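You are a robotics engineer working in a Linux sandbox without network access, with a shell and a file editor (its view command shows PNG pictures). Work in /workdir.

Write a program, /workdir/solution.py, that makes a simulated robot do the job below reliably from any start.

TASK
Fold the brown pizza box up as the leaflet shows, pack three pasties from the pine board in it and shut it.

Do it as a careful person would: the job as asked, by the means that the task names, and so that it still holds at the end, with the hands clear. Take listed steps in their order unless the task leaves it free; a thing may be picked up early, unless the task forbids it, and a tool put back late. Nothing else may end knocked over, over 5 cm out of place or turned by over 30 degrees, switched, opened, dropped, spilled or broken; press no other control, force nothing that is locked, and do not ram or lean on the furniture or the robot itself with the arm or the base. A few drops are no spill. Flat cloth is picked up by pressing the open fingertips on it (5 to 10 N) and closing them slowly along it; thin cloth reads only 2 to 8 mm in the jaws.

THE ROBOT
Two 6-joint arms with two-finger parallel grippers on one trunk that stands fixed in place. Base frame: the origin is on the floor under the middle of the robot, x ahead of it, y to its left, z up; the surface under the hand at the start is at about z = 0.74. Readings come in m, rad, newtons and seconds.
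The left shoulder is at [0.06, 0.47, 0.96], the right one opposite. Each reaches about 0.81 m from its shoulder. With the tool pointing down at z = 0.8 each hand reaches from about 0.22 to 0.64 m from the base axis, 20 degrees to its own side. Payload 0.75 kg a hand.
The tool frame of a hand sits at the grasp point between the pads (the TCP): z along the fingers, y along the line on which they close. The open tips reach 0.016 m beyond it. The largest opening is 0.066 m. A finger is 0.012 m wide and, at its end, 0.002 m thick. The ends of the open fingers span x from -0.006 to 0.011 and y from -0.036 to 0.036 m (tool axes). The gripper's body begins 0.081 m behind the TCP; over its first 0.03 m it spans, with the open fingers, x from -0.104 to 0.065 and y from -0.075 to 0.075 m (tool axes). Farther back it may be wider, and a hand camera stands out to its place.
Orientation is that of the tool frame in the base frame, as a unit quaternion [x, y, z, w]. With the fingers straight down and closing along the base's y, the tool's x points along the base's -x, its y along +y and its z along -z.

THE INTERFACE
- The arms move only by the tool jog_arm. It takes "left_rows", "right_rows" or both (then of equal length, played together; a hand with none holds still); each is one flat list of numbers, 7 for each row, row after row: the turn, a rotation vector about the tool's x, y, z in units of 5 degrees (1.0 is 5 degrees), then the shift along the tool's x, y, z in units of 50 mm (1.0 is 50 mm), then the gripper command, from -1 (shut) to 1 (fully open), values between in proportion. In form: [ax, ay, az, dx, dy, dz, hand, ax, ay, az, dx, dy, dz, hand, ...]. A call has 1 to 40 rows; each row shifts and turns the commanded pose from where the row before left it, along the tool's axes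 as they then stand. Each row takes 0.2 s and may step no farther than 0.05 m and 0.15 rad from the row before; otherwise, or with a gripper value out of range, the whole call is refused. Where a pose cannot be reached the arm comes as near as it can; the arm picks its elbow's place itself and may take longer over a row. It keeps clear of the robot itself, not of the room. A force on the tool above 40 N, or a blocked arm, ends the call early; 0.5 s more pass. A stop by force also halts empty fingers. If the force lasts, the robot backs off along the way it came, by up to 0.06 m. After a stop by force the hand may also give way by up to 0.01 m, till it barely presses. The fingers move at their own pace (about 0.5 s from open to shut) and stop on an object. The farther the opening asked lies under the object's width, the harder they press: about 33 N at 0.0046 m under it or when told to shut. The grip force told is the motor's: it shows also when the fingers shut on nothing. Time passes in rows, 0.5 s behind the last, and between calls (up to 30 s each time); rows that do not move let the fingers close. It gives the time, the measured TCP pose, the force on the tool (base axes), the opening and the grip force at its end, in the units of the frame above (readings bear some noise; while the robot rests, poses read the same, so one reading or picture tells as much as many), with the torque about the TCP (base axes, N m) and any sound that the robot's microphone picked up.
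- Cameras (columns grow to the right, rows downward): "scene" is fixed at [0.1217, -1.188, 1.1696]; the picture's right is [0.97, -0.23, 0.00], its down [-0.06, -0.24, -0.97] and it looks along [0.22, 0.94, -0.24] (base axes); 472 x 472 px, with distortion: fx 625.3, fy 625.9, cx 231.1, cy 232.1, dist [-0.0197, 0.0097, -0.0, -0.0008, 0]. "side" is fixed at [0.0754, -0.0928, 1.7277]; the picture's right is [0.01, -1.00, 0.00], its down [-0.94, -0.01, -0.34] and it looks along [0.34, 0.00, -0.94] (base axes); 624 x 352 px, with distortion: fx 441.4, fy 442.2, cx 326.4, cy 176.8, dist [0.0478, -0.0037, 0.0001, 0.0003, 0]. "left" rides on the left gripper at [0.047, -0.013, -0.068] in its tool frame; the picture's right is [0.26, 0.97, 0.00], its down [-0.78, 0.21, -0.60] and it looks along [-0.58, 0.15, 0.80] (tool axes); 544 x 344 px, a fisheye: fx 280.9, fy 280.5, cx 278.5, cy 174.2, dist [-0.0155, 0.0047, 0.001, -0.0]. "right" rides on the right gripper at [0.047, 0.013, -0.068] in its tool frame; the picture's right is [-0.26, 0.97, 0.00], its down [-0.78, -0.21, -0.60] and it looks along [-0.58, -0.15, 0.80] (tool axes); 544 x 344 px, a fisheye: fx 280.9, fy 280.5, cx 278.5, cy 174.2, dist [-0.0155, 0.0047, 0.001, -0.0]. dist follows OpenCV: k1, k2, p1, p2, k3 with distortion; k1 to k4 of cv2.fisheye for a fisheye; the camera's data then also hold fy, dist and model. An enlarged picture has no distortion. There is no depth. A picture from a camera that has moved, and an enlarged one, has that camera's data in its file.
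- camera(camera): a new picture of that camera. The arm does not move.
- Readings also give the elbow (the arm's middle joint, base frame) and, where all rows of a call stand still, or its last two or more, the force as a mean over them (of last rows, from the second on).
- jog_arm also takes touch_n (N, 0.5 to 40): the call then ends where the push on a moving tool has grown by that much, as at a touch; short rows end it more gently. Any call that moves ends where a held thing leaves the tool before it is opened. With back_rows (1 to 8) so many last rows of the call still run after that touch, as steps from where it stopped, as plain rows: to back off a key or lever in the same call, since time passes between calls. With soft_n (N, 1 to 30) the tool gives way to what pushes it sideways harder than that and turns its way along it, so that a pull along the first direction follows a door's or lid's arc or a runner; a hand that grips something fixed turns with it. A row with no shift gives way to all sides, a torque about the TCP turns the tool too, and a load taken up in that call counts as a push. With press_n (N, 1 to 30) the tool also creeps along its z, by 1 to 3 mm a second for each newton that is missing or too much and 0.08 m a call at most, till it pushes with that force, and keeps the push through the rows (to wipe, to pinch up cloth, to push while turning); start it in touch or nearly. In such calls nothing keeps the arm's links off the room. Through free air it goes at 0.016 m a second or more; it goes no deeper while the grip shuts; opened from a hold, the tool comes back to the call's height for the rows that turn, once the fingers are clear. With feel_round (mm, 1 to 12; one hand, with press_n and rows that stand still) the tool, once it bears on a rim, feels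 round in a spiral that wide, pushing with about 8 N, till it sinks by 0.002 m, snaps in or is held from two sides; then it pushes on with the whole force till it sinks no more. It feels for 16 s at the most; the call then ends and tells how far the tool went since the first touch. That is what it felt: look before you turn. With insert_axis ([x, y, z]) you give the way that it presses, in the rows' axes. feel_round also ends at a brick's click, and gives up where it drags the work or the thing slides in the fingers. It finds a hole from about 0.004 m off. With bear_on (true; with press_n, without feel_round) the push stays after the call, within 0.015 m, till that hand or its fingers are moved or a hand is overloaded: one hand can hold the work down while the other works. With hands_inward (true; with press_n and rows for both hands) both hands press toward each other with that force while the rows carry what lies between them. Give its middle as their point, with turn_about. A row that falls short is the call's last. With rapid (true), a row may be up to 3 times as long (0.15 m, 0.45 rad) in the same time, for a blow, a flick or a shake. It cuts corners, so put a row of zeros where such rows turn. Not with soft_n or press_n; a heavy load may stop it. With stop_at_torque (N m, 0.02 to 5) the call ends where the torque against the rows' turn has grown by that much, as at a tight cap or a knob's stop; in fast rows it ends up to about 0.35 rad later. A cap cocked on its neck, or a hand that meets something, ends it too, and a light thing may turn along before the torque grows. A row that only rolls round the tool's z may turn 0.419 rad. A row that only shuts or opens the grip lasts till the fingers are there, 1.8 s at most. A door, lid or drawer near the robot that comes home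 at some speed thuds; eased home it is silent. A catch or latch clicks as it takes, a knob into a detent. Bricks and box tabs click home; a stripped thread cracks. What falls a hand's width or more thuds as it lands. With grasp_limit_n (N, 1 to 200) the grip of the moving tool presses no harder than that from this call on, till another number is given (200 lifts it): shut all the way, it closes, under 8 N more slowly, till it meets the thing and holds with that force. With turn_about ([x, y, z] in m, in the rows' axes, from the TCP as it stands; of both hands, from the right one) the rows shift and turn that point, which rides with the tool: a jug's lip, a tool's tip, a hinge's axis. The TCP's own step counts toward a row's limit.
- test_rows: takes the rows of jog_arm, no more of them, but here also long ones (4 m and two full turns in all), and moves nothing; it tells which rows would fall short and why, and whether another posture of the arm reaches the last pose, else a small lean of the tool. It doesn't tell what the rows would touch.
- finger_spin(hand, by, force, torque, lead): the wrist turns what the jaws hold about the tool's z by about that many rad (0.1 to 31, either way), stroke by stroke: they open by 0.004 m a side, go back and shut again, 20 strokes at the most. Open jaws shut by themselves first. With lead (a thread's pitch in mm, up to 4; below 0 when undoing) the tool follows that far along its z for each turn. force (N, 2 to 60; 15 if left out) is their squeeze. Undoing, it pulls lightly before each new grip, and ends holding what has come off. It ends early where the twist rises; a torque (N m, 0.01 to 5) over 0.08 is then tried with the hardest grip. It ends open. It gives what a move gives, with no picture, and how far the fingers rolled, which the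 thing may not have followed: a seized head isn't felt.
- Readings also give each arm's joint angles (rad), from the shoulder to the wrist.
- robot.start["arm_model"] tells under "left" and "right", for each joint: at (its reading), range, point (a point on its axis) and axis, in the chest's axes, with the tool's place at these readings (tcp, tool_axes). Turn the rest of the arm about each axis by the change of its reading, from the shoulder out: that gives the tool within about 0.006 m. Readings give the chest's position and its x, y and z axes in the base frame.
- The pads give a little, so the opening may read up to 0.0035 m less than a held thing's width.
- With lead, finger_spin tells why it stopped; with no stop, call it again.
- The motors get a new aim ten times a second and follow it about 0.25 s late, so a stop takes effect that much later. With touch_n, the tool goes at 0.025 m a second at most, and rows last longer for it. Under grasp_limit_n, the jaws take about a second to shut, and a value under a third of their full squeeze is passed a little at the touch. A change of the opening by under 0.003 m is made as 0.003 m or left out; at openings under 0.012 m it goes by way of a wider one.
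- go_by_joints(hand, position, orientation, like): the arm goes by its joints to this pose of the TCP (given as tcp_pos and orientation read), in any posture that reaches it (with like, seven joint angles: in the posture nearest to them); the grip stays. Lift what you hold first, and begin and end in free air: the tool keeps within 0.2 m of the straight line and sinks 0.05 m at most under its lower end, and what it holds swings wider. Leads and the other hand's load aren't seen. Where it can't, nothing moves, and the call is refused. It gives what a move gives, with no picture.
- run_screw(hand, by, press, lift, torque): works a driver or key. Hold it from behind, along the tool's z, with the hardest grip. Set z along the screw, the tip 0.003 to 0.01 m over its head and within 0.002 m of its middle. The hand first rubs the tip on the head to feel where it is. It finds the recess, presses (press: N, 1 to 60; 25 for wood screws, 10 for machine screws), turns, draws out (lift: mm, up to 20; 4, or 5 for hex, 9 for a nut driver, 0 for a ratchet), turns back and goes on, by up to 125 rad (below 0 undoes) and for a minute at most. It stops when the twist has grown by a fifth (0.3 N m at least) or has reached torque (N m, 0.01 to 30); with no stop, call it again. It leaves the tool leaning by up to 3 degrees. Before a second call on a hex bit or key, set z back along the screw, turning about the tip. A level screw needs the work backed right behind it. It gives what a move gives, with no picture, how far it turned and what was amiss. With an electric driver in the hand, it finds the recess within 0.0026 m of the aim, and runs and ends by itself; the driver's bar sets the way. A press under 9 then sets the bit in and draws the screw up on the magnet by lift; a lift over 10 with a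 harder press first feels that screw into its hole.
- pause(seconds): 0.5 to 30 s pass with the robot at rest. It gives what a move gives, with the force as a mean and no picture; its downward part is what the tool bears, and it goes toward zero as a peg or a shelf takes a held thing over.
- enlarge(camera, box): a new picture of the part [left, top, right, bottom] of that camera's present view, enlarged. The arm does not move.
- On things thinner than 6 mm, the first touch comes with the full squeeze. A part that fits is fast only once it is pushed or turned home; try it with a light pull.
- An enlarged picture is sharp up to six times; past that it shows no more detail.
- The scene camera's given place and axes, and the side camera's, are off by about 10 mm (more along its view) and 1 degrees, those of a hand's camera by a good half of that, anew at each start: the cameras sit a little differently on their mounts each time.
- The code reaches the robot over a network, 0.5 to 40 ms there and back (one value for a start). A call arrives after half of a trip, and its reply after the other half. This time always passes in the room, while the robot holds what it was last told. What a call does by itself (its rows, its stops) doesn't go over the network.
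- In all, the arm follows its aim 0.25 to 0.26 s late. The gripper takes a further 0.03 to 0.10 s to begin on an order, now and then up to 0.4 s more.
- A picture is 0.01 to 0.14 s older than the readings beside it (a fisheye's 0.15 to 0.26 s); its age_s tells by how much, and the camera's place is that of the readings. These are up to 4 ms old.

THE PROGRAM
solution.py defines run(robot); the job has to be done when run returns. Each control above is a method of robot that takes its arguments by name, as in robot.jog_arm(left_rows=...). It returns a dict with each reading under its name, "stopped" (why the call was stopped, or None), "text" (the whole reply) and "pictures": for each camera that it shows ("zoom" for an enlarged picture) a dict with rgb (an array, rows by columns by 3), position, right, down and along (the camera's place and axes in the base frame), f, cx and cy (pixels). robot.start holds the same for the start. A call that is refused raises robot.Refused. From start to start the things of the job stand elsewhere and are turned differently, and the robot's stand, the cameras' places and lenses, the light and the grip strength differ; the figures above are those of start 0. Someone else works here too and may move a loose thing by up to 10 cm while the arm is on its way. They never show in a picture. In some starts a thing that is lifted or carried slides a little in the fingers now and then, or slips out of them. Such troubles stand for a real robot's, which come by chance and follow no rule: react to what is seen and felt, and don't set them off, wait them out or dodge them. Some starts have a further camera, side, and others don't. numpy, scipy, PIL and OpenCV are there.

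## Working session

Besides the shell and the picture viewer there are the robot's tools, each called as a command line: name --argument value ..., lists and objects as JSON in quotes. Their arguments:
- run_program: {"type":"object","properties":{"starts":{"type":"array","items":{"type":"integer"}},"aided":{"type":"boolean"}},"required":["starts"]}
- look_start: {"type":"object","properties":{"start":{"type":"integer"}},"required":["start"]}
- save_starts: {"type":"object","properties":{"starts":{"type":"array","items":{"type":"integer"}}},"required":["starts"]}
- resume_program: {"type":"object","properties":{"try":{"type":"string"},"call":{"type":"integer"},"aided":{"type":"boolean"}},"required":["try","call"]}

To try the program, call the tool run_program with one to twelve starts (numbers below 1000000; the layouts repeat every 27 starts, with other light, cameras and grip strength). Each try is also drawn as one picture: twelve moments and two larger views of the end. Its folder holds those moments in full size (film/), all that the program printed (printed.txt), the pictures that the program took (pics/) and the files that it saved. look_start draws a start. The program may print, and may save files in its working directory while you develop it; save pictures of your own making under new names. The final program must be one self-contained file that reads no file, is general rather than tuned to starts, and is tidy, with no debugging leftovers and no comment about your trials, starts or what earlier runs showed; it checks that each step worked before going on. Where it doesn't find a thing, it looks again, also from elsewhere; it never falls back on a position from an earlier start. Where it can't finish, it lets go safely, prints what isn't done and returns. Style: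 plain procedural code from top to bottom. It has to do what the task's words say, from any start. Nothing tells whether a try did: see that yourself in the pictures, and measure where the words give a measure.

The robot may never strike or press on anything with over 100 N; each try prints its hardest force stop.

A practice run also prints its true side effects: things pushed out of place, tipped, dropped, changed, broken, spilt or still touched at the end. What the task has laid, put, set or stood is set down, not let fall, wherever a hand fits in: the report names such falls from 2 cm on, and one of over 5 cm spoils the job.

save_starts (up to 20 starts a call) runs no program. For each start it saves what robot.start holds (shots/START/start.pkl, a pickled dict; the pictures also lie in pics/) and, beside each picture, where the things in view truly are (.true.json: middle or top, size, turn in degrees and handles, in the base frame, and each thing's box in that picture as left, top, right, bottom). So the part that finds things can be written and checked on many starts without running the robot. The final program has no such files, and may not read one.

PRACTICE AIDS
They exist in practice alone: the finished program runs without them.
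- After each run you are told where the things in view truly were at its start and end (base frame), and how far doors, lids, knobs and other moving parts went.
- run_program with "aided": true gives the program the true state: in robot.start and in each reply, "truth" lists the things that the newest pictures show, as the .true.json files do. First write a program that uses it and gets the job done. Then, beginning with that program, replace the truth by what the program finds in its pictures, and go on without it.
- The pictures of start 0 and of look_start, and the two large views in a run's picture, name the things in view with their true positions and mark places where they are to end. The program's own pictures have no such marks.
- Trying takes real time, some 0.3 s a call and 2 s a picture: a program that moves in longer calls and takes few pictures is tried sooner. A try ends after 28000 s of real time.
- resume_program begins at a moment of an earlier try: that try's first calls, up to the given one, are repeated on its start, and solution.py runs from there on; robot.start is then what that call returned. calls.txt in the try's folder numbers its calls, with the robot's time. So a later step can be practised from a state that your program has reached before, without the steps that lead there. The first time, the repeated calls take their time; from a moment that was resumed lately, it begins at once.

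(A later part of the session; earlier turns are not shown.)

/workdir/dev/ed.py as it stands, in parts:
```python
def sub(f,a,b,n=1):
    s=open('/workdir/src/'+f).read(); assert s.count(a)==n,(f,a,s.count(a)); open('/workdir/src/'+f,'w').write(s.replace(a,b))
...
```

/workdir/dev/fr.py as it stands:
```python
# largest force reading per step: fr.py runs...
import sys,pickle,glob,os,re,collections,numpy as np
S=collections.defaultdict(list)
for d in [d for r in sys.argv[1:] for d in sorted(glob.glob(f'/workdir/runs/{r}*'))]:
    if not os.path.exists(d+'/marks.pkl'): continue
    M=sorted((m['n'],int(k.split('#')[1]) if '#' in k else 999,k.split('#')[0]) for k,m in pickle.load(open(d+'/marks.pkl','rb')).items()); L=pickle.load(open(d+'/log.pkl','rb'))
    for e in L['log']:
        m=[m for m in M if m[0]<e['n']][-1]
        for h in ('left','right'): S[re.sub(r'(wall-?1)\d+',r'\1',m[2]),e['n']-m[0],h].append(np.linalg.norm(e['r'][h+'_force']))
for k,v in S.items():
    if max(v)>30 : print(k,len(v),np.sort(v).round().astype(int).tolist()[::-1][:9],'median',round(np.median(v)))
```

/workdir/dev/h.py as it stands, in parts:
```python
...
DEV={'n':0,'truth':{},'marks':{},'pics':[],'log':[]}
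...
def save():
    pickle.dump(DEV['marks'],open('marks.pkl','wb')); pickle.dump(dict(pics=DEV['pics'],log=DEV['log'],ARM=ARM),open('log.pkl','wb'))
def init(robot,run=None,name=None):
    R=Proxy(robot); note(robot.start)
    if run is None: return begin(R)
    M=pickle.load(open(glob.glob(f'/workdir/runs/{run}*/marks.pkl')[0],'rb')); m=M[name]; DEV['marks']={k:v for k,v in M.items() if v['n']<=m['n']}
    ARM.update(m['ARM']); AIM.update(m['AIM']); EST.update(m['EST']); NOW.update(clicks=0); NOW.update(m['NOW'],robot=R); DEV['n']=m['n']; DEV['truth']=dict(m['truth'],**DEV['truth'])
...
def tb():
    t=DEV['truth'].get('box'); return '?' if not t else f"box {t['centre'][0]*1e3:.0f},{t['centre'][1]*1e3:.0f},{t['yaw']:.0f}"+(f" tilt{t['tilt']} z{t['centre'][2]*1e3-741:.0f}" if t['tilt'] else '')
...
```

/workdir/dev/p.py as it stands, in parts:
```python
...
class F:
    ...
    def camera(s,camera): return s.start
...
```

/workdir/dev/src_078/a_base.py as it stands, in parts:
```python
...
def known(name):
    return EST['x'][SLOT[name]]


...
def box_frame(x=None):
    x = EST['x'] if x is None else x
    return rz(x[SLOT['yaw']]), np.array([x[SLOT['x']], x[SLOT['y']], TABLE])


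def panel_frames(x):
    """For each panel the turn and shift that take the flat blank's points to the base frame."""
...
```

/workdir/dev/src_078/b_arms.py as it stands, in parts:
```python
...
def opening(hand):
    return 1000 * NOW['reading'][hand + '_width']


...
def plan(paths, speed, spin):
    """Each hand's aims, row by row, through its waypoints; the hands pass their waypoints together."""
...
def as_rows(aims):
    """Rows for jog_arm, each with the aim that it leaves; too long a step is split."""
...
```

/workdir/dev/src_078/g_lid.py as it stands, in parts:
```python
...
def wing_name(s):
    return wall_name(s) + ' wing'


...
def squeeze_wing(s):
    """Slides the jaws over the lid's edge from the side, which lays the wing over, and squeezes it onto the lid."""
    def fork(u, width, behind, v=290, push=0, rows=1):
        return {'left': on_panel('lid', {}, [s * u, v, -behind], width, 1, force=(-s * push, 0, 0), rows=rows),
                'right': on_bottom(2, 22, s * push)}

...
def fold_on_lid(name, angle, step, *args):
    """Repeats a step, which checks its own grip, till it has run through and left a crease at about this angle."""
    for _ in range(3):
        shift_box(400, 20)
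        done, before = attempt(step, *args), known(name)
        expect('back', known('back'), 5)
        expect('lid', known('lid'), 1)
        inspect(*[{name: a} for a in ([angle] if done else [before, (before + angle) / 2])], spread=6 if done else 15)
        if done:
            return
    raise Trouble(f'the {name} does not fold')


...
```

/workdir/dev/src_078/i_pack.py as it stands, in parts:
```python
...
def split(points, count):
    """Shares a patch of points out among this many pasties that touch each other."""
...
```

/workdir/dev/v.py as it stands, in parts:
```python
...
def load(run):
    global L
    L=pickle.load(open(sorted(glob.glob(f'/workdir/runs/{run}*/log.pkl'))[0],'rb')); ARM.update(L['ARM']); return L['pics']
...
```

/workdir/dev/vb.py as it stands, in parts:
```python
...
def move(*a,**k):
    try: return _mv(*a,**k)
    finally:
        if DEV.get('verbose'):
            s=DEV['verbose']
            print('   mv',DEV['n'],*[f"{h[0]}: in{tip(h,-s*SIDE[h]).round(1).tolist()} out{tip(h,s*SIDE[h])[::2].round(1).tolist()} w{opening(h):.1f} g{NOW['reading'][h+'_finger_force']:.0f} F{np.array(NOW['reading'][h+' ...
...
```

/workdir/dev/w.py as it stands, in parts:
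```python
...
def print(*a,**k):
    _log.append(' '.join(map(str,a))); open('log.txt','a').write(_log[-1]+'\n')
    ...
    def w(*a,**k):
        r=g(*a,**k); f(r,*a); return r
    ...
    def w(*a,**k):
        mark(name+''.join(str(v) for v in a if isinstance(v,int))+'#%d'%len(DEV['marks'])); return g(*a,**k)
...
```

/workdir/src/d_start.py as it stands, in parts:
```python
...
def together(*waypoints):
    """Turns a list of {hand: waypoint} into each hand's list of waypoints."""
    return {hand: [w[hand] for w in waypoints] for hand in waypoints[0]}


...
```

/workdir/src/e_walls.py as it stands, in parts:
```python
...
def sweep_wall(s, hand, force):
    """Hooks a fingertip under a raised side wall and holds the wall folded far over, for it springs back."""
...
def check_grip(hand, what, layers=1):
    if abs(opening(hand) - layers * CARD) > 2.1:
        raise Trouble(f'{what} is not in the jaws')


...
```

```bash
cd /workdir && cat > dev/wg.py <<'EOF'
import sys,pickle,glob,os,re,numpy as np
for d in [d for r in sys.argv[1:] for d in sorted(glob.glob(f'/workdir/runs/{r}*'))]:
    if not os.path.exists(d+'/marks.pkl'): continue
    M=pickle.load(open(d+'/marks.pkl','rb')); L=pickle.load(open(d+'/log.pkl','rb'))['log']
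    o=d.split('/')[-1]
    for k,m in M.items():
        mm=re.match(r'squeeze_wing(-?1)#',k)
        if not mm: continue
        s=int(mm[1]); nm=('far' if s>0 else 'near')+' wing'
        E=[x for x in L if m['n']<x['n']<=m['n']+5]
        if not E: continue
        sq=min(E,key=lambda x:x['r']['left_width'])
        o+=f" | {nm[0]} w{sq['r']['left_width']*1e3:.1f} g{sq['r']['left_finger_force']:.0f} ex{m['EST']['x'][30]-m['truth']['box']['centre'][0]*1e3:.0f}"
    print(o)
EOF
python dev/wg.py 065 067 074 088; sed -n 1,40p runs/088_start307/log.txt | cut -c1-200;  sed -n 1,40p runs/088_start305/log.txt | cut -c1-200
```

```text
065_start1 | n w6.1 g5 ex-2 | f w5.8 g16 ex-1
065_start5 | n w7.1 g4 ex-1 | f w6.5 g5 ex1
065_start6 | n w5.1 g33 ex4 | f w5.3 g33 ex7
065_start7 | n w5.2 g33 ex0 | f w6.2 g9 ex1
067_start10 | n w5.9 g13 ex3 | f w6.3 g4 ex4
067_start11 | n w5.7 g32 ex1 | f w6.1 g7 ex2
067_start13 | n w5.3 g23 ex-3 | f w6.3 g6 ex-2
067_start14 | n w1.9 g27 ex1 | n w2.7 g27 ex2 | n w5.6 g27 ex3 | f w5.8 g26 ex2
067_start15 | n w6.4 g4 ex2 | f w7.0 g4 ex3
067_start16 | n w4.8 g32 ex1 | f w6.8 g4 ex1
067_start17 | n w5.5 g26 ex3 | f w6.4 g12 ex4
067_start18 | n w5.3 g8 ex-4 | f w6.6 g9 ex-4
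074_start1 | n w6.1 g16 ex-3 | f w6.8 g5 ex-1
074_start127 | n w6.3 g19 ex9 | f w6.7 g18 ex9
074_start22 | n w5.8 g28 ex1 | f w6.5 g7 ex1
074_start23 | n w5.0 g22 ex-2 | f w6.8 g25 ex-1
088_start1 | n w5.8 g14 ex-3 | f w6.8 g13 ex-2
088_start127 | n w8.5 g4 ex8 | n w2.0 g26 ex9 | n w33.8 g23 ex10
088_start14 | n w6.0 g16 ex2 | f w5.9 g18 ex2
088_start232 | n w6.3 g6 ex-1 | f w6.9 g11 ex1
088_start236 | n w6.5 g15 ex2 | f w6.5 g4 ex3
088_start303 | n w6.5 g8 ex5 | f w6.5 g4 ex6
088_start305 | n w6.2 g15 ex5 | f w7.3 g5 ex7
088_start307 | n w7.0 g4 ex2 | f w6.8 g16 ex3
[survey#0: call 0, 0 s]
   true  box 374,-42,-24 est 376.0,-42.7,-24.0
     est 15  [(183, 4), (181, 1), (203, 4), (264, 2), (185, 7), (204, 0), (138, 20), (204, 2), (135, 23), (197, 3)]
[fold_sides#1: call 15, 15 s]
   true  box 408,-7,-14 est 410.3,-7.3,-14.4
     est 21  [(232, 2), (178, 1)]
   true  box 439,24,-2 est 441.4,23.1,-2.0
     est 27  [(236, 5), (175, 7)]
   slid 27 box 439,24,-2 est 441.4,23.1,-2.0 []
[prise_wall-1#2: call 27, 33 s]
   true  box 440,23,-2 est 442.3,22.1,-1.5
     est 41  near=-0 [(189, 12), (255, 1), (190, 13), (255, 1)]
   slid 41 box 440,23,-2 est 442.3,22.1,-1.5 []
[prise_wall-1#3: call 41, 55 s]
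   true ne=23 box 442,22,-1 est 444.5,21.5,-1.3
     est 55  near=21 [(185, 3), (248, 2), (184, 3), (250, 2)]
   slid 55 box 442,22,-1 est 444.5,21.5,-1.3 []
[sweep_wall-19#4: call 55, 77 s]
   true ne=86 nfe=-12 nbe=-13 box 444,20,-1 est 446.2,19.5,-0.6
     est 65  near=87 near back ear=-13 near front ear=-12 [(219, 6), (270, 0), (140, 63), (221, 30)]
   grip the near side wall 2.0
   true ne=86 nfe=-12 nbe=-13 box 392,21,0 est 394.1,21.2,-0.3
     est 73  [(208, 18), (269, 1)]
[prise_wall1#5: call 73, 116 s]
   true ne=86 nfe=-12 nbe=-13 fa=21 box 384,16,3 est 385.8,15.8,3.6
     est 87  far=20 [(200, 14), (246, 1), (199, 16), (245, 1)]
[sweep_wall19#6: call 87, 140 s]
   true ne=86 nfe=-12 nbe=-13 fa=84 ffe=-5 fbe=-5 box 384,17,4 est 385.8,16.6,4.0
     est 97  far=86 far back ear=-6 far front ear=-6 [(220, 18), (249, 0), (188, 28), (197, 32)]
[fold_ears#7: call 97, 165 s]
   grip the near side wall 1.8
   true ne=86 nfe=-12 nbe=-13 fa=84 ffe=-5 fbe=-5 box 392,20,0 est 394.4,19.4,0.6
     est 105  [(211, 22), (261, 1)]
[sweep_ear1-1#8: call 105, 178 s]
   grip the far side wall 2.0
   true ne=86 nfe=-12 nbe=-13 fa=84 ffe=87 fbe=-5 box 390,20,0 est 392.1,20.0,0.3
     est 115  far front ear=84 [(197, 19), (244, 1), (192, 42), (224, 21)]
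[sweep_ear11#9: call 115, 199 s]
   grip the far side wall 2.0
   true ne=86 nfe=-12 nbe=-12 fa=84 ffe=87 fbe=89 box 391,20,0 est 393.3,20.3,0.2
[survey#0: call 0, 0 s]
   true  box 404,31,1 est 411.0,31.9,1.0
     est 15  [(189, 3), (170, 2), (184, 3), (268, 3), (174, 12), (263, 0), (154, 6), (246, 1), (163, 9), (234, 1)]
[fold_sides#1: call 15, 14 s]
   true  box 442,17,0 est 448.3,18.1,-0.1
     est 21  [(252, 5), (174, 5)]
   true  box 429,21,0 est 436.1,22.0,-0.3
     est 27  [(257, 4), (173, 5)]
   slid 27 box 429,21,0 est 436.1,22.0,-0.3 []
[prise_wall-1#2: call 27, 31 s]
   true ne=23 box 434,18,-1 est 440.3,19.3,-0.7
     est 41  near=21 [(182, 14), (248, 1), (182, 14), (246, 1)]
   slid 41 box 434,18,-1 est 440.3,19.3,-0.7 []
[sweep_wall-19#3: call 41, 54 s]
  !! 44 stopped in row 20 (left hand): the force on the tool passed its limit at 40 N (the readings are from after the stop); the commanded pose is now the measured one
sweep_wall: stopped in row 20 (left hand): the force on the tool passed its limit at 40 N (the readings are from after the stop); the commanded pose is now the measured one
   true ne=66 box 461,26,8 est 467.1,27.0,7.7
     est 53  near=67 near back ear=-1 near front ear=1 [(182, 11), (273, 0), (57, 134), (217, 56)]
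   true ne=66 box 450,16,4 est 456.7,17.0,3.5
     est 59  [(237, 1), (182, 8)]
   true ne=65 box 441,19,2 est 447.5,20.9,1.7
     est 65  [(235, 2), (182, 4)]
   true ne=65 box 439,19,1 est 445.2,20.6,1.2
     est 71  [(240, 4), (181, 3)]
   slid 71 box 439,19,1 est 445.2,20.6,1.2 []
[sweep_wall-113#4: call 71, 98 s]
   true ne=87 nfe=-11 nbe=-14 box 439,20,2 est 445.6,21.1,1.5
     est 81  near=88 near back ear=-14 near front ear=-11 [(212, 10), (274, 0), (163, 31), (261, 15)]
   grip the near side wall 2.0
   true ne=87 nfe=-11 nbe=-14 box 390,20,0 est 396.0,21.4,0.3
     est 89  [(209, 6), (270, 1)]
[prise_wall1#5: call 89, 137 s]
   true ne=87 nfe=-11 nbe=-14 fa=22 box 385,17,3 est 391.0,18.2,3.0
     est 103  far=20 [(201, 19), (242, 4), (202, 19), (242, 4)]
[sweep_wall19#6: call 103, 162 s]
   true ne=87 nfe=-11 nbe=-14 fa=83 box 385,18,4 est 390.8,19.3,3.7
     est 113  far=84 far back ear=-3 far front ear=-2 [(208, 16), (249, 2), (180, 30), (202, 51)]
[fold_ears#7: call 113, 187 s]
[sweep_ear1-1#8: call 113, 187 s]
   grip the far side wall 2.0
```

```bash
cd /workdir && cat > dev/wg2.py <<'EOF'
import sys,pickle,glob,os,re,numpy as np
OFFLINE=1
exec(open('/workdir/dev/h.py').read())
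for d in [d for r in sys.argv[1:] for d in sorted(glob.glob(f'/workdir/runs/{r}*'))]:
    if not os.path.exists(d+'/marks.pkl'): continue
    M=pickle.load(open(d+'/marks.pkl','rb')); L=pickle.load(open(d+'/log.pkl','rb'))['log']
    o=d.split('/')[-1]
    for k,m in M.items():
        mm=re.match(r'squeeze_wing(-?1)#',k)
        if not mm: continue
        s=int(mm[1]); nm=('far' if s>0 else 'near')+' wing'
        E=[x for x in L if m['n']<x['n']<=m['n']+5]
        if not E: continue
        sq=min(E,key=lambda x:x['r']['left_width']); x=m['EST']['x']; T=m['truth']
        o+=f" | {nm[0]} w{sq['r']['left_width']*1e3:.1f} ba {x[SLOT['back']]:.1f}/{T['back']} li {x[SLOT['lid']]:.1f}/{T.get('lid')} sq:{sq['truth'].get('back')},{sq['truth'].get('lid')},{sq['truth'].get(nm)}"
    print(o)
EOF
python dev/wg2.py 067 074 088; python - <<'EOF'
from PIL import Image
im=Image.open('/workdir/runs/088_start127/film.png'); print(im.size)
EOF
ls runs/088_start127/pics | tail -30 | tr '\n' ' '
```

```text
067_start10 | n w5.9 ba 38.5/38.7 li -0.1/1.2 sq:35.3,0.6,172.0 | f w6.3 ba 35.0/35.6 li -0.0/0.6 sq:36.3,-1.6,171.9
067_start11 | n w5.7 ba 35.4/36.8 li -0.8/-0.8 sq:32.4,0.9,172.0 | f w6.1 ba 32.5/33.0 li -0.8/0.9 sq:32.0,-1.7,172.0
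067_start13 | n w5.3 ba 35.7/36.7 li -1.0/-2.0 sq:36.0,-1.7,172.0 | f w6.3 ba 33.2/33.8 li -1.0/-1.7 sq:33.3,-1.9,172.0
067_start14 | n w1.9 ba 36.0/36.6 li -1.4/-2.2 sq:40.4,-7.2,133.2 | n w2.7 ba 35.1/34.7 li -1.8/-2.4 sq:41.4,-9.5,148.5 | n w5.6 ba 33.5/33.2 li -1.8/-2.1 sq:33.6,-2.2,172.0 | f w5.8 ba 31.7/31.5 li -1.8/-2.2 sq:31.2,-2.4,172.0
067_start15 | n w6.4 ba 35.5/36.8 li -1.0/-2.8 sq:35.7,-1.8,172.0 | f w7.0 ba 33.6/34.3 li -0.9/-1.8 sq:33.7,-1.8,170.6
067_start16 | n w4.8 ba 36.3/37.8 li -0.4/-1.4 sq:35.6,-0.5,172.0 | f w6.8 ba 33.3/34.3 li -0.3/-0.5 sq:33.8,-1.8,172.0
067_start17 | n w5.5 ba 35.8/36.6 li -1.2/-2.4 sq:35.4,-1.6,172.0 | f w6.4 ba 33.5/33.9 li -1.1/-1.6 sq:33.3,-1.9,172.0
067_start18 | n w5.3 ba 35.3/36.3 li -0.9/-1.3 sq:34.8,-2.0,172.0 | f w6.6 ba 32.3/32.9 li -1.1/-2.0 sq:32.2,-1.8,172.0
074_start1 | n w6.1 ba 36.1/37.1 li -0.7/-1.6 sq:36.3,-1.2,172.0 | f w6.8 ba 34.0/34.7 li -0.5/-1.2 sq:34.2,-1.6,172.0
074_start127 | n w6.3 ba 36.0/36.7 li -1.1/-2.3 sq:36.6,-2.0,172.0 | f w6.7 ba 34.1/34.4 li -1.2/-2.0 sq:33.3,-1.1,172.0
074_start22 | n w5.8 ba 35.9/37.0 li -1.1/-1.7 sq:36.8,-2.1,172.0 | f w6.5 ba 33.9/34.8 li -1.0/-2.1 sq:33.8,-1.7,172.0
074_start23 | n w5.0 ba 37.8/37.5 li -0.6/-0.6 sq:36.8,-0.4,172.0 | f w6.8 ba 35.2/35.5 li -0.3/-1.1 sq:32.9,1.0,172.0
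088_start1 | n w5.8 ba 36.0/37.4 li -0.8/-2.7 sq:35.4,-0.4,172.0 | f w6.8 ba 33.7/34.6 li -0.5/-0.4 sq:33.1,-0.7,172.0
088_start127 | n w8.5 ba 37.1/37.1 li -0.5/-0.0 sq:37.4,-2.0,169.3 | n w2.0 ba 38.4/38.2 li -0.3/-1.7 sq:39.7,-1.7,94.4 | n w33.8 ba 38.2/37.8 li -0.2/-1.5 sq:29.1,6.4,123.3
088_start14 | n w6.0 ba 36.5/37.1 li -1.4/-3.4 sq:37.3,-1.9,172.0 | f w5.9 ba 34.9/35.1 li -1.3/-1.9 sq:34.0,-1.3,172.0
088_start232 | n w6.3 ba 36.1/36.9 li -0.3/-0.4 sq:35.1,-1.2,172.0 | f w6.9 ba 32.9/33.7 li -0.3/-1.2 sq:32.2,-0.8,172.0
088_start236 | n w6.5 ba 35.7/36.6 li -1.2/-1.2 sq:36.8,-2.4,172.0 | f w6.5 ba 34.1/34.5 li -1.2/-2.4 sq:33.0,-1.5,171.6
088_start303 | n w6.5 ba 37.3/38.1 li -0.6/-1.3 sq:34.5,-1.1,172.0 | f w6.5 ba 32.5/33.3 li -0.5/-1.1 sq:33.2,-1.9,172.0
088_start305 | n w6.2 ba 36.2/37.2 li -0.9/-2.0 sq:35.9,-0.6,172.0 | f w7.3 ba 34.3/34.7 li -0.7/-0.6 sq:33.7,-0.8,172.0
088_start307 | n w7.0 ba 37.0/37.3 li -1.2/-0.4 sq:36.5,-1.5,170.2 | f w6.8 ba 34.9/35.0 li -1.2/-1.5 sq:33.2,-0.6,172.0
(1280, 1000)
201_right.json 201_right.png 209_left.json 209_left.png 210_right.json 210_right.png 224_left.json 224_left.png 225_right.json 225_right.png 234_left.json 234_left.png 235_right.json 235_right.png 244_left.json 244_left.png 245_right.json 245_right.png 257_left.json 257_left.png 258_right.json 258_right.png 270_left.json 270_left.png 271_right.json 271_right.png 283_left.json 283_left.png 284_right.json 284_right.png 
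```

```bash
cd /workdir && for v in 065 067 070 073; do echo $v; grep -A14 'def squeeze_wing' dev/src_$v/g_lid.py | tail -9; done; python - <<'EOF'
import pickle,numpy as np
OFFLINE=1
exec(open('/workdir/dev/h.py').read())
for run in ('088_start127','088_start232'):
    d='/workdir/runs/'+run
    M=pickle.load(open(d+'/marks.pkl','rb')); L=pickle.load(open(d+'/log.pkl','rb'))
    ARM.update(L['ARM'])
    for k,m in M.items():
        if not k.startswith('squeeze_wing'): continue
        EST.update(m['EST']); print(run,k,'errs',np.degrees(EST['x'][:6]).round(1),EST['x'][6:9].round(1))
        for e in L['log']:
            if m['n']<e['n']<=m['n']+3:
                NOW['reading']=e['r']; r,t=panel_frames(EST['x'])['lid']; axes,o=box_frame()
                print('  ',e['n'],*[(r.T@(axes@tip('left',f)+o-t)).round(1) for f in (1,-1)],e['r']['left_force'],e['truth']['box']['centre'],e['truth']['box']['yaw'],e['truth']['back'],e['truth']['lid'])
EOF
```

```text
065
    move(left=[fork(128, 38, 9, v)['left'] for v in (400, 350)], right=[on_bottom(110), on_bottom(20)], wait=1, trim=True)
    move(left=[fork(128, 38, 9)['left']], right=[on_bottom(2), on_bottom(2, 22, rows=2)], speed=12)
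    move(**together(fork(108, 38, 9, push=1), fork(95, 38, 7, push=4), fork(82, 35, 4, push=4), fork(70, 28, 1, push=3),
                    fork(64, 20, 0, push=2), fork(64, 0, 0, rows=3)), speed=4, wait=10)
    check_grip('left', f'the {wing_name(s)}', 2)
    move(**together(fork(64, 40, 5, rows=3), fork(95, OPEN, 9), fork(110, OPEN, 9, 400)), speed=15)
    move(right=[on_bottom(2), on_bottom(110)])


067
    move(left=[fork(128, 38, 9, v)['left'] for v in (400, 350)], right=[on_bottom(110), on_bottom(20)], wait=1, trim=True)
    move(left=[fork(128, 38, 9)['left']], right=[on_bottom(2), on_bottom(2, 22, rows=2)], speed=12)
    move(**together(fork(108, 38, 9, push=1), fork(95, 38, 7, push=4), fork(82, 35, 4, push=4), fork(70, 28, 1, push=3),
                    fork(64, 20, 0, push=2), fork(64, 0, 0, rows=3)), speed=4, wait=10)
    check_grip('left', f'the {wing_name(s)}', 2)
    move(**together(fork(64, 40, 5, rows=3), fork(95, OPEN, 9), fork(110, OPEN, 9, 400)), speed=15)
    move(right=[on_bottom(2), on_bottom(110)])


070
    move(left=[fork(128, 44, 14, v)['left'] for v in (400, 350)], right=[on_bottom(110), on_bottom(20)], wait=1, trim=True)
    move(left=[fork(128, 44, 14)['left']], right=[on_bottom(2), on_bottom(2, 22, rows=2)], speed=12)
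    move(**together(fork(108, 44, 14, push=1), fork(95, 44, 13, push=4), fork(82, 42, 11, push=4), fork(70, 32, 5, push=3),
                    fork(64, 20, 0, push=2), fork(64, 0, 0, rows=3)), speed=4, wait=10)
    check_grip('left', f'the {wing_name(s)}', 2)
    move(**together(fork(64, 40, 5, rows=3), fork(95, OPEN, 9), fork(110, OPEN, 9, 400)), speed=15)
    move(right=[on_bottom(2), on_bottom(110)])


073
    move(left=[fork(128, 44, 14, v)['left'] for v in (400, 350)], right=[on_bottom(110), on_bottom(20)], wait=1, trim=True)
    move(left=[fork(128, 44, 14)['left']], right=[on_bottom(2), on_bottom(2, 22, rows=2)], speed=12)
    move(**together(fork(108, 44, 14, push=1), fork(95, 44, 13, push=4), fork(82, 42, 11, push=4), fork(70, 32, 5, push=3),
                    fork(64, 20, 0, push=2), fork(64, 0, 0, rows=3)), speed=4, wait=10)
    check_grip('left', f'the {wing_name(s)}', 2)
    move(**together(fork(64, 40, 5, rows=3), fork(95, OPEN, 9), fork(110, OPEN, 9, 400)), speed=15)
    move(right=[on_bottom(2), on_bottom(110)])


088_start127 squeeze_wing-1#20 errs [-0.  -0.1  0.2  0.4 -3.   1.7] [ 0.6 -0.1  0.6]
   208 [-130.2  347.2  -12.4] [-129.7  347.4   30.6] [1.0, 0.2, 2.7] [0.396, 0.027, 0.741] 1.0 37.1 -0.0
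   209 [-126.8  291.1  -13.9] [-126.9  291.    29.1] [0.1, 0.4, 2.7] [0.398, 0.029, 0.741] 1.0 36.4 -1.0
   210 [-61.6 291.8  -3.8] [-61.6 291.9   4.7] [0.3, -0.9, 1.2] [0.397, 0.029, 0.741] 1.0 37.4 -2.0
088_start127 squeeze_wing-1#21 errs [-0.  -0.   0.1  0.3 -3.1  1.7] [0.6 0.  0.8]
   220 [-130.9  348.3  -13. ] [-130.8  348.5   29.9] [1.5, 0.5, 3.1] [0.396, 0.023, 0.741] 0.0 38.2 -1.7
   221 [-128.2  290.2  -12.8] [-128.   290.2   30.2] [0.8, 1.5, 1.9] [0.397, 0.025, 0.741] 1.0 36.4 -1.7
   222 [-62.  290.4   1.2] [-62.  290.4   3.2] [2.3, -1.0, 0.5] [0.397, 0.025, 0.741] 1.0 39.7 -1.7
088_start127 squeeze_wing-1#22 errs [-0.  -0.   0.1  0.3 -3.1  1.7] [0.5 0.  1. ]
   232 [-128.   349.4  -13.4] [-128.   349.6   30.5] [1.1, 0.8, 3.0] [0.395, 0.021, 0.741] 0.0 37.8 -1.5
   233 [-129.2  289.7  -13.1] [-129.2  289.7   30.8] [-0.2, 0.2, 2.9] [0.396, 0.022, 0.741] 1.0 37.0 -0.7
   234 [-61.8 292.1 -13.9] [-59.7 292.6  19.8] [1.0, 0.7, 5.4] [0.396, 0.022, 0.741] 0.0 29.1 6.4
088_start232 squeeze_wing-1#20 errs [ 0.  -0.2  0.3 -0.7 -1.  -2.4] [-0.8  0.4 -0.3]
   212 [-136.8  349.8  -14.8] [-135.7  349.    28.2] [1.2, 1.9, 2.4] [0.401, 0.017, 0.741] 0.0 36.9 -0.4
   213 [-131.9  292.5  -15.9] [-131.9  291.9   27.1] [0.9, 0.7, 2.7] [0.402, 0.018, 0.741] 0.0 36.5 -0.4
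   214 [-64.9 290.8  -6.5] [-64.9 290.8  -0.2] [-1.0, 1.3, 2.7] [0.401, 0.017, 0.741] 0.0 35.1 -1.2
088_start232 squeeze_wing1#21 errs [ 0.  -0.1  0.3 -0.8 -1.  -2.3] [-0.8  0.8  0. ]
   220 [127.4 349.9 -10.8] [127.7 349.4  32.9] [1.7, 0.7, 2.4] [0.401, 0.018, 0.741] 0.0 33.7 -1.2
   221 [126.5 292.2 -14.2] [126.8 292.1  29.5] [1.4, -0.1, 3.1] [0.401, 0.018, 0.741] 0.0 33.7 -1.2
   222 [ 57.6 288.4  -3.7] [ 57.7 288.3   3.2] [-4.0, -0.3, 1.5] [0.401, 0.018, 0.741] 0.0 32.2 -0.8
```

```bash
cd /workdir && python - <<'EOF'
import sys; sys.path.insert(0,'dev')
from ed import *
sub('g_lid.py','''    move(**together(fork(108, 44, 14, push=1), fork(95, 44, 13, push=4), fork(82, 42, 11, push=4), fork(70, 32, 5, push=3),
                    fork(64, 20, 0, push=2), fork(64, 0, 0, rows=3)), speed=4, wait=10)''',
'''    move(**together(fork(108, 44, 14, push=1), fork(95, 43, 13, push=4), fork(84, 39, 10, push=4), fork(75, 28, 5, push=3),
                    fork(69, 16, 1, push=2), fork(68, 0, 0, rows=3)), speed=4, wait=14)''')
sub('g_lid.py','fork(64, 40, 5, rows=3)','fork(68, 40, 5, rows=3)')
sub('e_walls.py','''    if abs(opening(hand) - layers * CARD) > 2.1:''','''    if not -2.1 < opening(hand) - layers * CARD < 2.1 * layers:''')
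sub('g_lid.py','''        if done:
            return''','''        if done or known(name) > angle - 4:
            return''')
sub('g_lid.py','''"""Repeats a step, which checks its own grip, till it has run through and left a crease at about this angle."""''','''"""Repeats a step, which checks its own grip, till it has run through or the crease is seen at about this angle."""''')
EOF
cat > solution.py <<'EOF'
exec(open('/workdir/dev/h.py').read()); exec(open('/workdir/dev/w.py').read())
DEV['quiet']=1
@guarded
def run(robot):
    init(robot,'088_start127','squeeze_wing-1#20')
    for s in (-1,1,-1,1,-1,1):
        fold_on_lid(wing_name(s),94,squeeze_wing,s)
EOF
```

```text
(no output)
```

resume_program --try "088_start127" --call 207 --aided true

```text
start 127: the program ran to its end; ended at 571 s after 56 calls; force stops 0; side effects: none; picture: runs/089_start127/film.png
truly, at the start (base frame, m): brown pizza box middle [0.432, 0.007, 0.741], turned -12.0 degrees; pasty middle [0.449, -0.332, 0.764], turned -86.0 degrees; brown pizza box inside top [0.432, 0.009, 0.743], turned -12.0 degrees; pasty middle [0.37, -0.345, 0.764], turned -75.0 degrees; pasty middle [0.528, -0.319, 0.764], turned -78.0 degrees; brown pizza box left side middle [0.319, 0.032, 0.741], turned to 0.0 degrees (shut 90.0, open 0.0); brown pizza box left front ear middle [0.293, -0.088, 0.741], turned to -0.0 degrees (shut 90.0, open 0.0); brown pizza box front wall middle [0.407, -0.111, 0.741], turned to -0.0 degrees (shut 90.0, open 0.0); brown pizza box left back ear middle [0.345, 0.149, 0.741], turned to 0.0 degrees (shut 90.0, open 0.0); brown pizza box wall top middle [0.401, -0.137, 0.741], turned to -0.0 degrees (shut 90.0, open 0.0); brown pizza box inner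 wall middle [0.395, -0.164, 0.741], turned to 0.0 degrees (shut 90.0, open 0.0); brown pizza box back wall middle [0.458, 0.125, 0.741], turned to -0.0 degrees (shut 90.0, open 0.0); pine board middle [0.449, -0.332, 0.746], turned -81.0 degrees; brown pizza box right side middle [0.545, -0.017, 0.741], turned to 0.0 degrees (shut 90.0, open 0.0); brown pizza box right front ear middle [0.519, -0.137, 0.741], turned to -0.0 degrees (shut 90.0, open 0.0); brown pizza box left lid wing middle [0.379, 0.264, 0.741], turned to 0.0 degrees (shut 90.0, open 0.0)
truly, at the end (base frame, m): brown pizza box middle [0.395, 0.019, 0.741], turned 0.0 degrees; pasty middle [0.449, -0.332, 0.764], turned -86.0 degrees; brown pizza box inside top [0.395, 0.021, 0.743], turned 0.0 degrees; pasty middle [0.37, -0.345, 0.764], turned -75.0 degrees; pasty middle [0.528, -0.319, 0.764], turned -78.0 degrees; brown pizza box wall top middle [0.395, -0.075, 0.79], turned to 89.4 degrees (shut 90.0, open 0.0); brown pizza box left side middle [0.303, 0.019, 0.766], turned to 89.2 degrees (shut 90.0, open 0.0); brown pizza box inner wall middle [0.395, -0.071, 0.766], turned to 89.8 degrees (shut 90.0, open 0.0); brown pizza box front wall middle [0.394, -0.078, 0.766], turned to 89.4 degrees (shut 90.0, open 0.0); brown pizza box lid flap middle [0.397, 0.342, 0.848], turned to -1.1 degrees (shut 90.0, open 0.0); brown pizza box left front ear middle [0.332, -0.074, 0.766], turned to 89.6 degrees (shut 90.0, open 0.0); brown pizza box right side middle [0.487, 0.018, 0.766], turned to 89.2 degrees (shut 90.0, open 0.0); brown pizza box left back ear middle [0.331, 0.113, 0.766], turned to 88.0 degrees (shut 90.0, open 0.0); brown pizza box right front ear middle [0.457, -0.075, 0.766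], turned to 89.6 degrees (shut 90.0, open 0.0); brown pizza box right back ear middle [0.46, 0.112, 0.766], turned to 90.4 degrees (shut 90.0, open 0.0); brown pizza box back wall middle [0.396, 0.137, 0.753], turned to 27.4 degrees (shut 90.0, open 0.0)
truly, parts that move: brown pizza box left side turns from 90 (shut) to 0 (open) degrees: 0 at the start, 0 to 146.1 on the way, 89.2 at the end; brown pizza box left front ear turns from 90 (shut) to 0 (open) degrees: -0 at the start, -27.6 to 154.2 on the way, 89.6 at the end; brown pizza box front wall turns from 90 (shut) to 0 (open) degrees: -0 at the start, -0 to 90.5 on the way, 89.4 at the end; brown pizza box left back ear turns from 90 (shut) to 0 (open) degrees: 0 at the start, -27.5 to 166 on the way, 88 at the end; brown pizza box wall top turns from 90 (shut) to 0 (open) degrees: -0 at the start, -0 to 97.8 on the way, 89.4 at the end; brown pizza box inner wall turns from 90 (shut) to 0 (open) degrees: 0 at the start, 0 to 108.9 on the way, 89.8 at the end; brown pizza box back wall turns from 90 (shut) to 0 (open) degrees: -0 at the start, -0.2 to 50 on the way, 27.4 at the end; brown pizza box right side turns from 90 (shut) to 0 (open) degrees: 0 at the start, 0 to 140.6 on the way, 89.2 at the end
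```

```bash
cd /workdir && cat runs/089_start127/log.txt | cut -c1-170; python dev/wg2.py 089 | tr '|' '\n'
```

```text
[squeeze_wing-1#21: call 207, 423 s]
   grip the near wing 4.9
   true fr=89 ri=89 in=90 ba=36 ne=89 nfe=90 nbe=88 nw=172 fa=89 ffe=90 fbe=90 fw=128 box 397,28,0 est 406.0,28.4,-0.3
     est 215  near wing=95 [(191, 2), (101, 3)]
[squeeze_wing1#22: call 215, 445 s]
   grip the far wing 4.9
   true fr=89 ri=89 in=90 ba=34 ne=89 nfe=90 nbe=88 nw=172 fa=89 ffe=90 fbe=90 fw=172 box 398,30,1 est 407.4,30.3,0.3
     est 223  far wing=98 [(183, 13), (96, 3)]
   grip the near side wall 2.0
   true fr=89 ri=89 in=90 ba=34 ne=89 nfe=90 nbe=88 nw=172 fa=89 ffe=90 fbe=90 fw=172 box 394,17,0 est 402.4,18.9,-0.9
     est 231  [(196, 3), (107, 3)]
[squeeze_wing-1#23: call 231, 480 s]
   grip the near wing 5.4
   true fr=89 ri=89 in=90 ba=32 ne=89 nfe=90 nbe=88 nw=172 fa=89 ffe=90 fbe=90 fw=172 box 394,17,-1 est 402.7,19.0,-1.0
     est 239  near wing=95 [(194, 6), (114, 4)]
[squeeze_wing1#24: call 239, 503 s]
   grip the far wing 6.1
   true fr=89 ri=89 in=90 ba=31 ne=89 nfe=90 nbe=88 nw=172 fa=89 ffe=90 fbe=90 fw=172 box 394,18,0 est 402.9,18.9,-0.8
     est 247  far wing=102 [(191, 15), (114, 5)]
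[squeeze_wing-1#25: call 247, 525 s]
   grip the near wing 6.1
   true fr=89 ri=89 in=90 ba=29 ne=89 nfe=90 nbe=88 nw=172 fa=89 ffe=90 fbe=90 fw=172 box 395,20,0 est 403.1,21.4,-1.0
     est 255  near wing=95 [(198, 2), (118, 9)]
[squeeze_wing1#26: call 255, 548 s]
   grip the far wing 5.2
   true fr=89 ri=89 in=90 ba=27 ne=89 nfe=90 nbe=88 nw=172 fa=89 ffe=90 fbe=90 fw=172 box 395,19,0 est 402.8,20.8,-0.8
     est 263  far wing=103 [(194, 2), (117, 9)]
[end: call 263, 571 s]
089_start127 
 n w4.9 ba 37.1/37.1 li -0.5/-0.0 sq:36.9,-1.2,172.0 
 n w4.9 ba 37.1/37.1 li -0.5/-0.0 sq:36.9,-1.2,172.0 
 f w4.9 ba 35.3/35.5 li -0.6/-1.2 sq:35.3,-1.3,172.0 
 n w5.4 ba 34.1/34.0 li -0.8/-1.3 sq:33.3,-1.3,172.0 
 f w6.1 ba 32.0/31.8 li -1.0/-1.3 sq:32.0,-1.8,172.0 
 n w6.1 ba 30.4/30.7 li -1.0/-1.8 sq:30.0,-2.0,172.0 
 f w5.2 ba 28.6/28.7 li -1.2/-2.0 sq:28.4,-2.0,172.0
```

```bash
cd /workdir && python dev/fr.py 088 | cut -c1-150; cat > solution.py <<'EOF'
exec(open('/workdir/dev/h.py').read()); exec(open('/workdir/dev/w.py').read())
DEV['quiet']=1
_mv=move
def move(*a,**k):
    if DEV['n']==43:
        paths={h:k.pop(h) for h in HANDS if h in k}
        rows=as_rows(plan(paths,k.get('speed',30),7))
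        n=len(rows['left'])
        for i in range(0,n,2):
            r=NOW['reading']=NOW['robot'].jog_arm(**{h+'_rows':[v for row,_ in rows[h][i:i+2] for v in row] for h in HANDS})
            print('row',i+2,f"l {tip('left').round(1).tolist()} F{np.array(r['left_force']).round().astype(int).tolist()}",f"r {tip('right',1).round(1).tolist()} F{np.array(r['right_force']).round().astype(int).tolist()}",DEV['truth'].get('near'),tb())
            if i in(16,18,20,22): NOW['robot'].camera(camera='scene')
            if r['stopped']: break
        raise SystemError
    r=_mv(*a,**k)
    print('mv',DEV['n'],*[f"{h[0]} {tip(h).round(1).tolist()} F{np.array(NOW['reading'][h+'_force']).round().astype(int).tolist()}" for h in HANDS])
    return r
@guarded
def run(robot):
    init(robot,'088_start305','sweep_wall-19#3')
    sweep_wall(-1,'right',9)
EOF
```

```text
('prise_wall-1', 2, 'left') 9 [34, 30, 25, 23, 21, 20, 19, 16, 16] median 21
('prise_wall-1', 3, 'left') 9 [31, 29, 25, 24, 22, 21, 20, 17, 15] median 22
('squeeze_wing-1', 2, 'right') 10 [31, 30, 30, 30, 29, 29, 28, 28, 27] median 29
('squeeze_wing-1', 3, 'right') 10 [32, 32, 31, 30, 29, 29, 29, 28, 28] median 29
('squeeze_wing-1', 4, 'right') 10 [32, 31, 30, 30, 30, 29, 29, 28, 28] median 30
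('squeeze_wing-1', 5, 'right') 10 [31, 30, 29, 18, 5, 5, 5, 4, 4] median 5
('squeeze_wing-1', 6, 'right') 10 [31, 31, 30, 15, 14, 13, 11, 10, 7] median 14
('squeeze_wing1', 2, 'right') 7 [31, 31, 30, 30, 29, 28, 25] median 30
('squeeze_wing1', 3, 'right') 7 [30, 29, 28, 28, 25, 25, 24] median 28
('squeeze_wing1', 4, 'right') 7 [30, 29, 27, 27, 27, 26, 26] median 27
```

resume_program --try "088_start305" --call 41 --aided true

```text
start 305: the program ran to its end; ended at 68 s after 16 calls; force stops 0; side effects: oven box is still touched; oven box left front ear is still touched; picture: runs/090_start305/film.png
truly, at the start (base frame, m): brown pizza box middle [0.404, 0.031, 0.741], turned 1.0 degrees; pasty middle [0.43, -0.31, 0.764], turned -107.0 degrees; brown pizza box inside top [0.404, 0.033, 0.743], turned 1.0 degrees; pasty middle [0.508, -0.326, 0.764], turned -99.0 degrees; pasty middle [0.352, -0.294, 0.764], turned -96.0 degrees; brown pizza box left side middle [0.289, 0.029, 0.741], turned to 0.0 degrees (shut 90.0, open 0.0); brown pizza box left back ear middle [0.287, 0.149, 0.741], turned to 0.0 degrees (shut 90.0, open 0.0); brown pizza box back wall middle [0.402, 0.152, 0.741], turned to -0.0 degrees (shut 90.0, open 0.0); pine board middle [0.43, -0.31, 0.746], turned -102.0 degrees; brown pizza box front wall middle [0.406, -0.09, 0.741], turned to -0.0 degrees (shut 90.0, open 0.0); brown pizza box left front ear middle [0.291, -0.093, 0.741], turned to -0.0 degrees (shut 90.0, open 0.0); brown pizza box right side middle [0.52, 0.033, 0.741], turned to 0.0 degrees (shut 90.0, open 0.0); brown pizza box wall top middle [0.407, -0.117, 0.741], turned to -0.0 degrees (shut 90.0, open 0.0); brown pizza box right back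 ear middle [0.518, 0.153, 0.741], turned to 0.0 degrees (shut 90.0, open 0.0); brown pizza box inner wall middle [0.407, -0.144, 0.741], turned to 0.0 degrees (shut 90.0, open 0.0); brown pizza box lid middle [0.4, 0.267, 0.741], turned to 0.0 degrees (shut 90.0, open 0.0)
truly, at the end (base frame, m): brown pizza box middle [0.435, 0.017, 0.741], turned 0.0 degrees; pasty middle [0.43, -0.31, 0.764], turned -107.0 degrees; brown pizza box inside top [0.435, 0.019, 0.743], turned 0.0 degrees; pasty middle [0.508, -0.326, 0.764], turned -99.0 degrees; pasty middle [0.352, -0.294, 0.764], turned -96.0 degrees; brown pizza box left front ear middle [0.357, -0.103, 0.763], turned to -18.3 degrees (shut 90.0, open 0.0); brown pizza box front wall middle [0.434, -0.103, 0.741], turned to 0.0 degrees (shut 90.0, open 0.0); brown pizza box wall top middle [0.434, -0.131, 0.742], turned to 0.0 degrees (shut 90.0, open 0.0); brown pizza box left side middle [0.363, 0.018, 0.756], turned to 144.1 degrees (shut 90.0, open 0.0); brown pizza box back wall middle [0.435, 0.138, 0.741], turned to 0.1 degrees (shut 90.0, open 0.0); brown pizza box inner wall middle [0.434, -0.158, 0.742], turned to 0.0 degrees (shut 90.0, open 0.0); brown pizza box right side middle [0.55, 0.017, 0.742], turned to 0.2 degrees (shut 90.0, open 0.0); brown pizza box left back ear middle [0.358, 0.136, 0.763], turned to -19.9 degrees (shut 90.0, open 0.0); brown pizza box right back ear middle [0.551, 0.137, 0.742], turned to 0.1 degrees (shut 90.0, open 0.0); brown pizza box right front ear middle [0.549, -0.106, 0.742], turned to 0.1 degrees (shut 90.0, open 0.0); brown pizza box lid middle [0.436, 0.254, 0.742], turned to -0.1 degrees (shut 90.0, open 0.0)
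truly, parts that move: brown pizza box left side turns from 90 (shut) to 0 (open) degrees: 0 at the start, 0 to 144.1 on the way, 144.1 at the end; brown pizza box left back ear turns from 90 (shut) to 0 (open) degrees: 0 at the start, -19.9 to 0.1 on the way, -19.9 at the end; brown pizza box back wall turns from 90 (shut) to 0 (open) degrees: -0 at the start, -0 to 0.3 on the way, 0.1 at the end; brown pizza box front wall turns from 90 (shut) to 0 (open) degrees: -0 at the start, -0 to 0.1 on the way, 0 at the end; brown pizza box left front ear turns from 90 (shut) to 0 (open) degrees: -0 at the start, -18.3 to 0.9 on the way, -18.3 at the end; brown pizza box right side turns from 90 (shut) to 0 (open) degrees: 0 at the start, 0 to 0.2 on the way, 0.2 at the end; brown pizza box wall top turns from 90 (shut) to 0 (open) degrees: -0 at the start, -0 to -0 on the way, 0 at the end; brown pizza box right back ear turns from 90 (shut) to 0 (open) degrees: 0 at the start, 0 to 0.1 on the way, 0.1 at the end
```

```bash
cd /workdir && head -24 runs/090_start305/log.txt | cut -c1-170; ls runs/090_start305/pics
```

```text
[sweep_wall-19#4: call 41, 54 s]
mv 42 l [7.9, 23.6, 15.4] F[0, 1, 2] r [-123.5, -85.6, 25.3] F[0, 0, 2]
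mv 43 l [9.2, 21.0, 6.0] F[-6, 3, 22] r [-105.2, -87.2, 13.6] F[-4, -5, 2]
row 2 l [9.2, 21.2, 6.1] F[1, 2, 21] r [-124.4, -89.5, 13.3] F[-3, 0, -4] 35.4 box 434,18,-1
row 4 l [9.1, 21.2, 6.1] F[0, 3, 20] r [-117.7, -89.5, 20.7] F[-5, 0, -6] 47.0 box 434,18,-1
row 6 l [9.1, 21.2, 6.1] F[1, 2, 21] r [-111.4, -89.4, 26.2] F[-4, 2, -8] 57.4 box 434,18,-1
row 8 l [9.1, 21.2, 6.1] F[0, 2, 21] r [-103.4, -89.3, 30.5] F[-6, -3, -5] 69.4 box 434,18,-1
row 10 l [9.2, 21.1, 6.2] F[2, 2, 19] r [-98.9, -89.4, 32.7] F[-10, -5, 0] 76.0 box 435,17,0
row 12 l [9.3, 21.1, 6.1] F[2, 2, 20] r [-89.1, -88.5, 36.3] F[-10, -6, 2] 93.3 box 435,17,0
row 14 l [9.3, 21.1, 6.1] F[2, 2, 21] r [-78.9, -89.4, 37.5] F[-9, -4, 4] 109.5 box 435,17,0
row 16 l [9.3, 21.1, 6.1] F[5, 0, 20] r [-72.5, -89.5, 34.9] F[-9, -4, 2] 119.3 box 435,17,0
row 18 l [9.3, 21.1, 6.1] F[4, 0, 21] r [-64.3, -91.3, 31.3] F[-8, -2, 3] 133.3 box 435,17,0
row 20 l [9.4, 21.1, 6.0] F[4, 0, 20] r [-61.0, -91.5, 28.4] F[-13, -8, 14] 139.2 box 435,17,0
row 22 l [9.5, 21.1, 6.0] F[0, 2, 21] r [-59.5, -90.5, 26.0] F[-11, -6, 16] 143.9 box 435,17,0
Traceback (most recent call last):
  File "<string>", line 36, in run
  File "solution.py", line 21, in run
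    sweep_wall(-1,'right',9)
    ~~~~~~~~~~^^^^^^^^^^^^^^
  File "<string>", line 15, in w
  File "/workdir/src/e_walls.py", line 107, in sweep_wall
    move(**together(*[fold(*step) for step in arc]), speed=5, wait=40)
    ~~~~^^^^^^^^^^^^^^^^^^^^^^^^^^^^^^^^^^^^^^^^^^^^^^^^^^^^^^^^^^^^^^
  File "solution.py", line 14, in move
050_right.json
050_right.png
064_scene.json
064_scene.png
066_scene.json
066_scene.png
068_scene.json
068_scene.png
```

```bash
cd /workdir && python - <<'EOF'
import pickle,numpy as np
L=pickle.load(open('/workdir/runs/088_start305/log.pkl','rb'))
for e in L['log']:
    if 42<=e['n']<=50:
        r=e['r']; print(e['n'],r['time_s'],*[(h[0],np.round(1000*np.array(r[h+'_tcp_pos'])).tolist(),r[h+'_force'],r[h+'_width']) for h in ('left','right')],e['truth']['box']['centre'],e['truth']['box']['yaw'],e['truth']['box'].get('tilt'),e['truth']['near'])
from PIL import Image
ims=[Image.open(f'runs/090_start305/pics/{n}_scene.png').convert('RGB').crop((100,60,400,360)).resize((500,500)) for n in ('064','068')]
m=Image.new('RGB',(1000,500))
for i,im in enumerate(ims): m.paste(im,(i*500,0))
m.save('t.png')
EOF
grep -n -A3 '^4[3-5] ' runs/088_start305/calls.txt | cut -c1-200 | head
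```

```text
42 57.0 ('l', [444.0, 49.0, 771.0], [-1.6, 1.2, 2.4], 0.0) ('r', [309.0, -73.0, 781.0], [0.4, 0.8, 1.9], 0.0642) [0.434, 0.018, 0.741] -1.0 0 22.6
43 58.4 ('l', [446.0, 44.0, 763.0], [-4.8, 2.6, 20.2], 0.0) ('r', [327.0, -77.0, 768.0], [-2.5, -4.3, 3.1], 0.0642) [0.434, 0.018, 0.741] -1.0 0 22.6
44 63.0 ('l', [446.0, 45.0, 764.0], [-2.9, 2.7, 0.1], 0.0) ('r', [392.0, -77.0, 793.0], [2.5, 2.6, 1.8], 0.0642) [0.437, 0.02, 0.741] 1.0 0 126.1
45 64.2 ('l', [449.0, 41.0, 765.0], [1.5, -1.4, 1.6], 0.016) ('r', [390.0, -77.0, 793.0], [2.0, 4.0, -0.8], 0.0643) [0.456, 0.026, 0.742] 7.0 0 69.2
46 65.5 ('l', [446.0, 68.0, 808.0], [5.7, -5.0, -3.9], 0.016) ('r', [390.0, -77.0, 793.0], [2.4, 3.2, -1.1], 0.0643) [0.456, 0.026, 0.742] 7.0 0 68.9
47 67.0 ('l', [446.0, 68.0, 875.0], [0.4, -1.6, -4.1], 0.016) ('r', [390.0, -78.0, 793.0], [1.6, 2.8, -1.6], 0.0643) [0.456, 0.026, 0.742] 7.0 0 68.7
48 68.2 ('l', [446.0, 68.0, 875.0], [0.9, -1.3, -3.5], 0.016) ('r', [394.0, -78.0, 794.0], [-0.9, -0.9, 0.5], 0.0643) [0.459, 0.027, 0.742] 7.0 0 68.3
49 69.5 ('l', [446.0, 68.0, 876.0], [1.1, -1.4, -3.5], 0.016) ('r', [380.0, -89.0, 842.0], [4.0, 5.6, -2.6], 0.0642) [0.461, 0.026, 0.742] 8.0 0 65.9
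50 70.7 ('l', [446.0, 68.0, 876.0], [1.8, -0.6, -3.1], 0.016) ('r', [379.0, -90.0, 872.0], [-0.4, -0.8, -4.1], 0.0642) [0.461, 0.026, 0.742] 8.0 0 65.9
43:43 58.4 s jog_arm
44:44 63.0 s jog_arm
45:45 64.2 s jog_arm
46-46 65.5 s jog_arm
47-47 67.0 s jog_arm
48-48 68.2 s jog_arm
```

View /workdir/t.png

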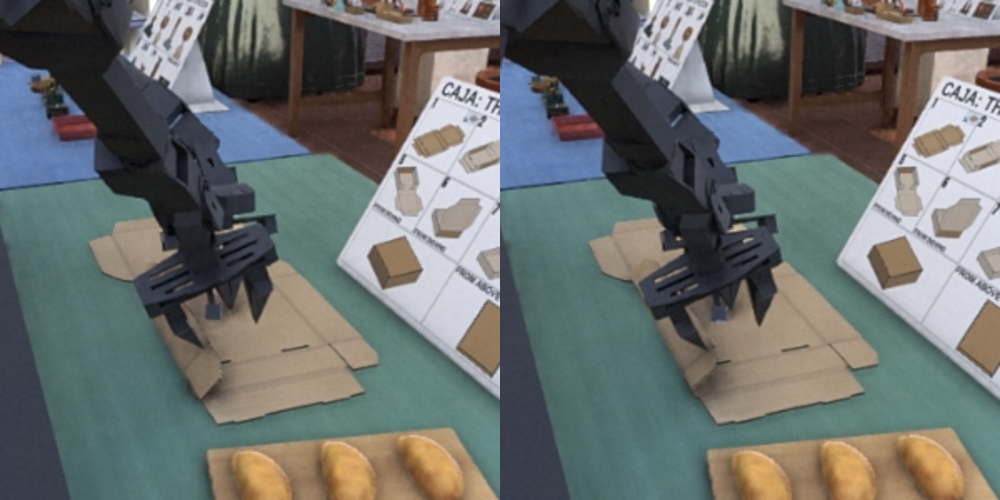

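```bash
cd /workdir && cat src/[a-y]_*.py > solution.py && python -m py_compile solution.py && awk 'length>125' solution.py | wc -l; wc -l solution.py; grep -n 'print(' solution.py; cp solution.py dev/solution_091.py; cp -r src dev/src_091
```

```text
0
1478 solution.py
344:                print(f'Withdrawing: {trouble}')
352:        print(f'{step.__name__}: {trouble}')
1476:            print(f'Stopped, because {trouble}. Not done:', '; '.join(name for name, _ in steps[i:]))
1478:    print('The box is folded, packed and shut.')
```

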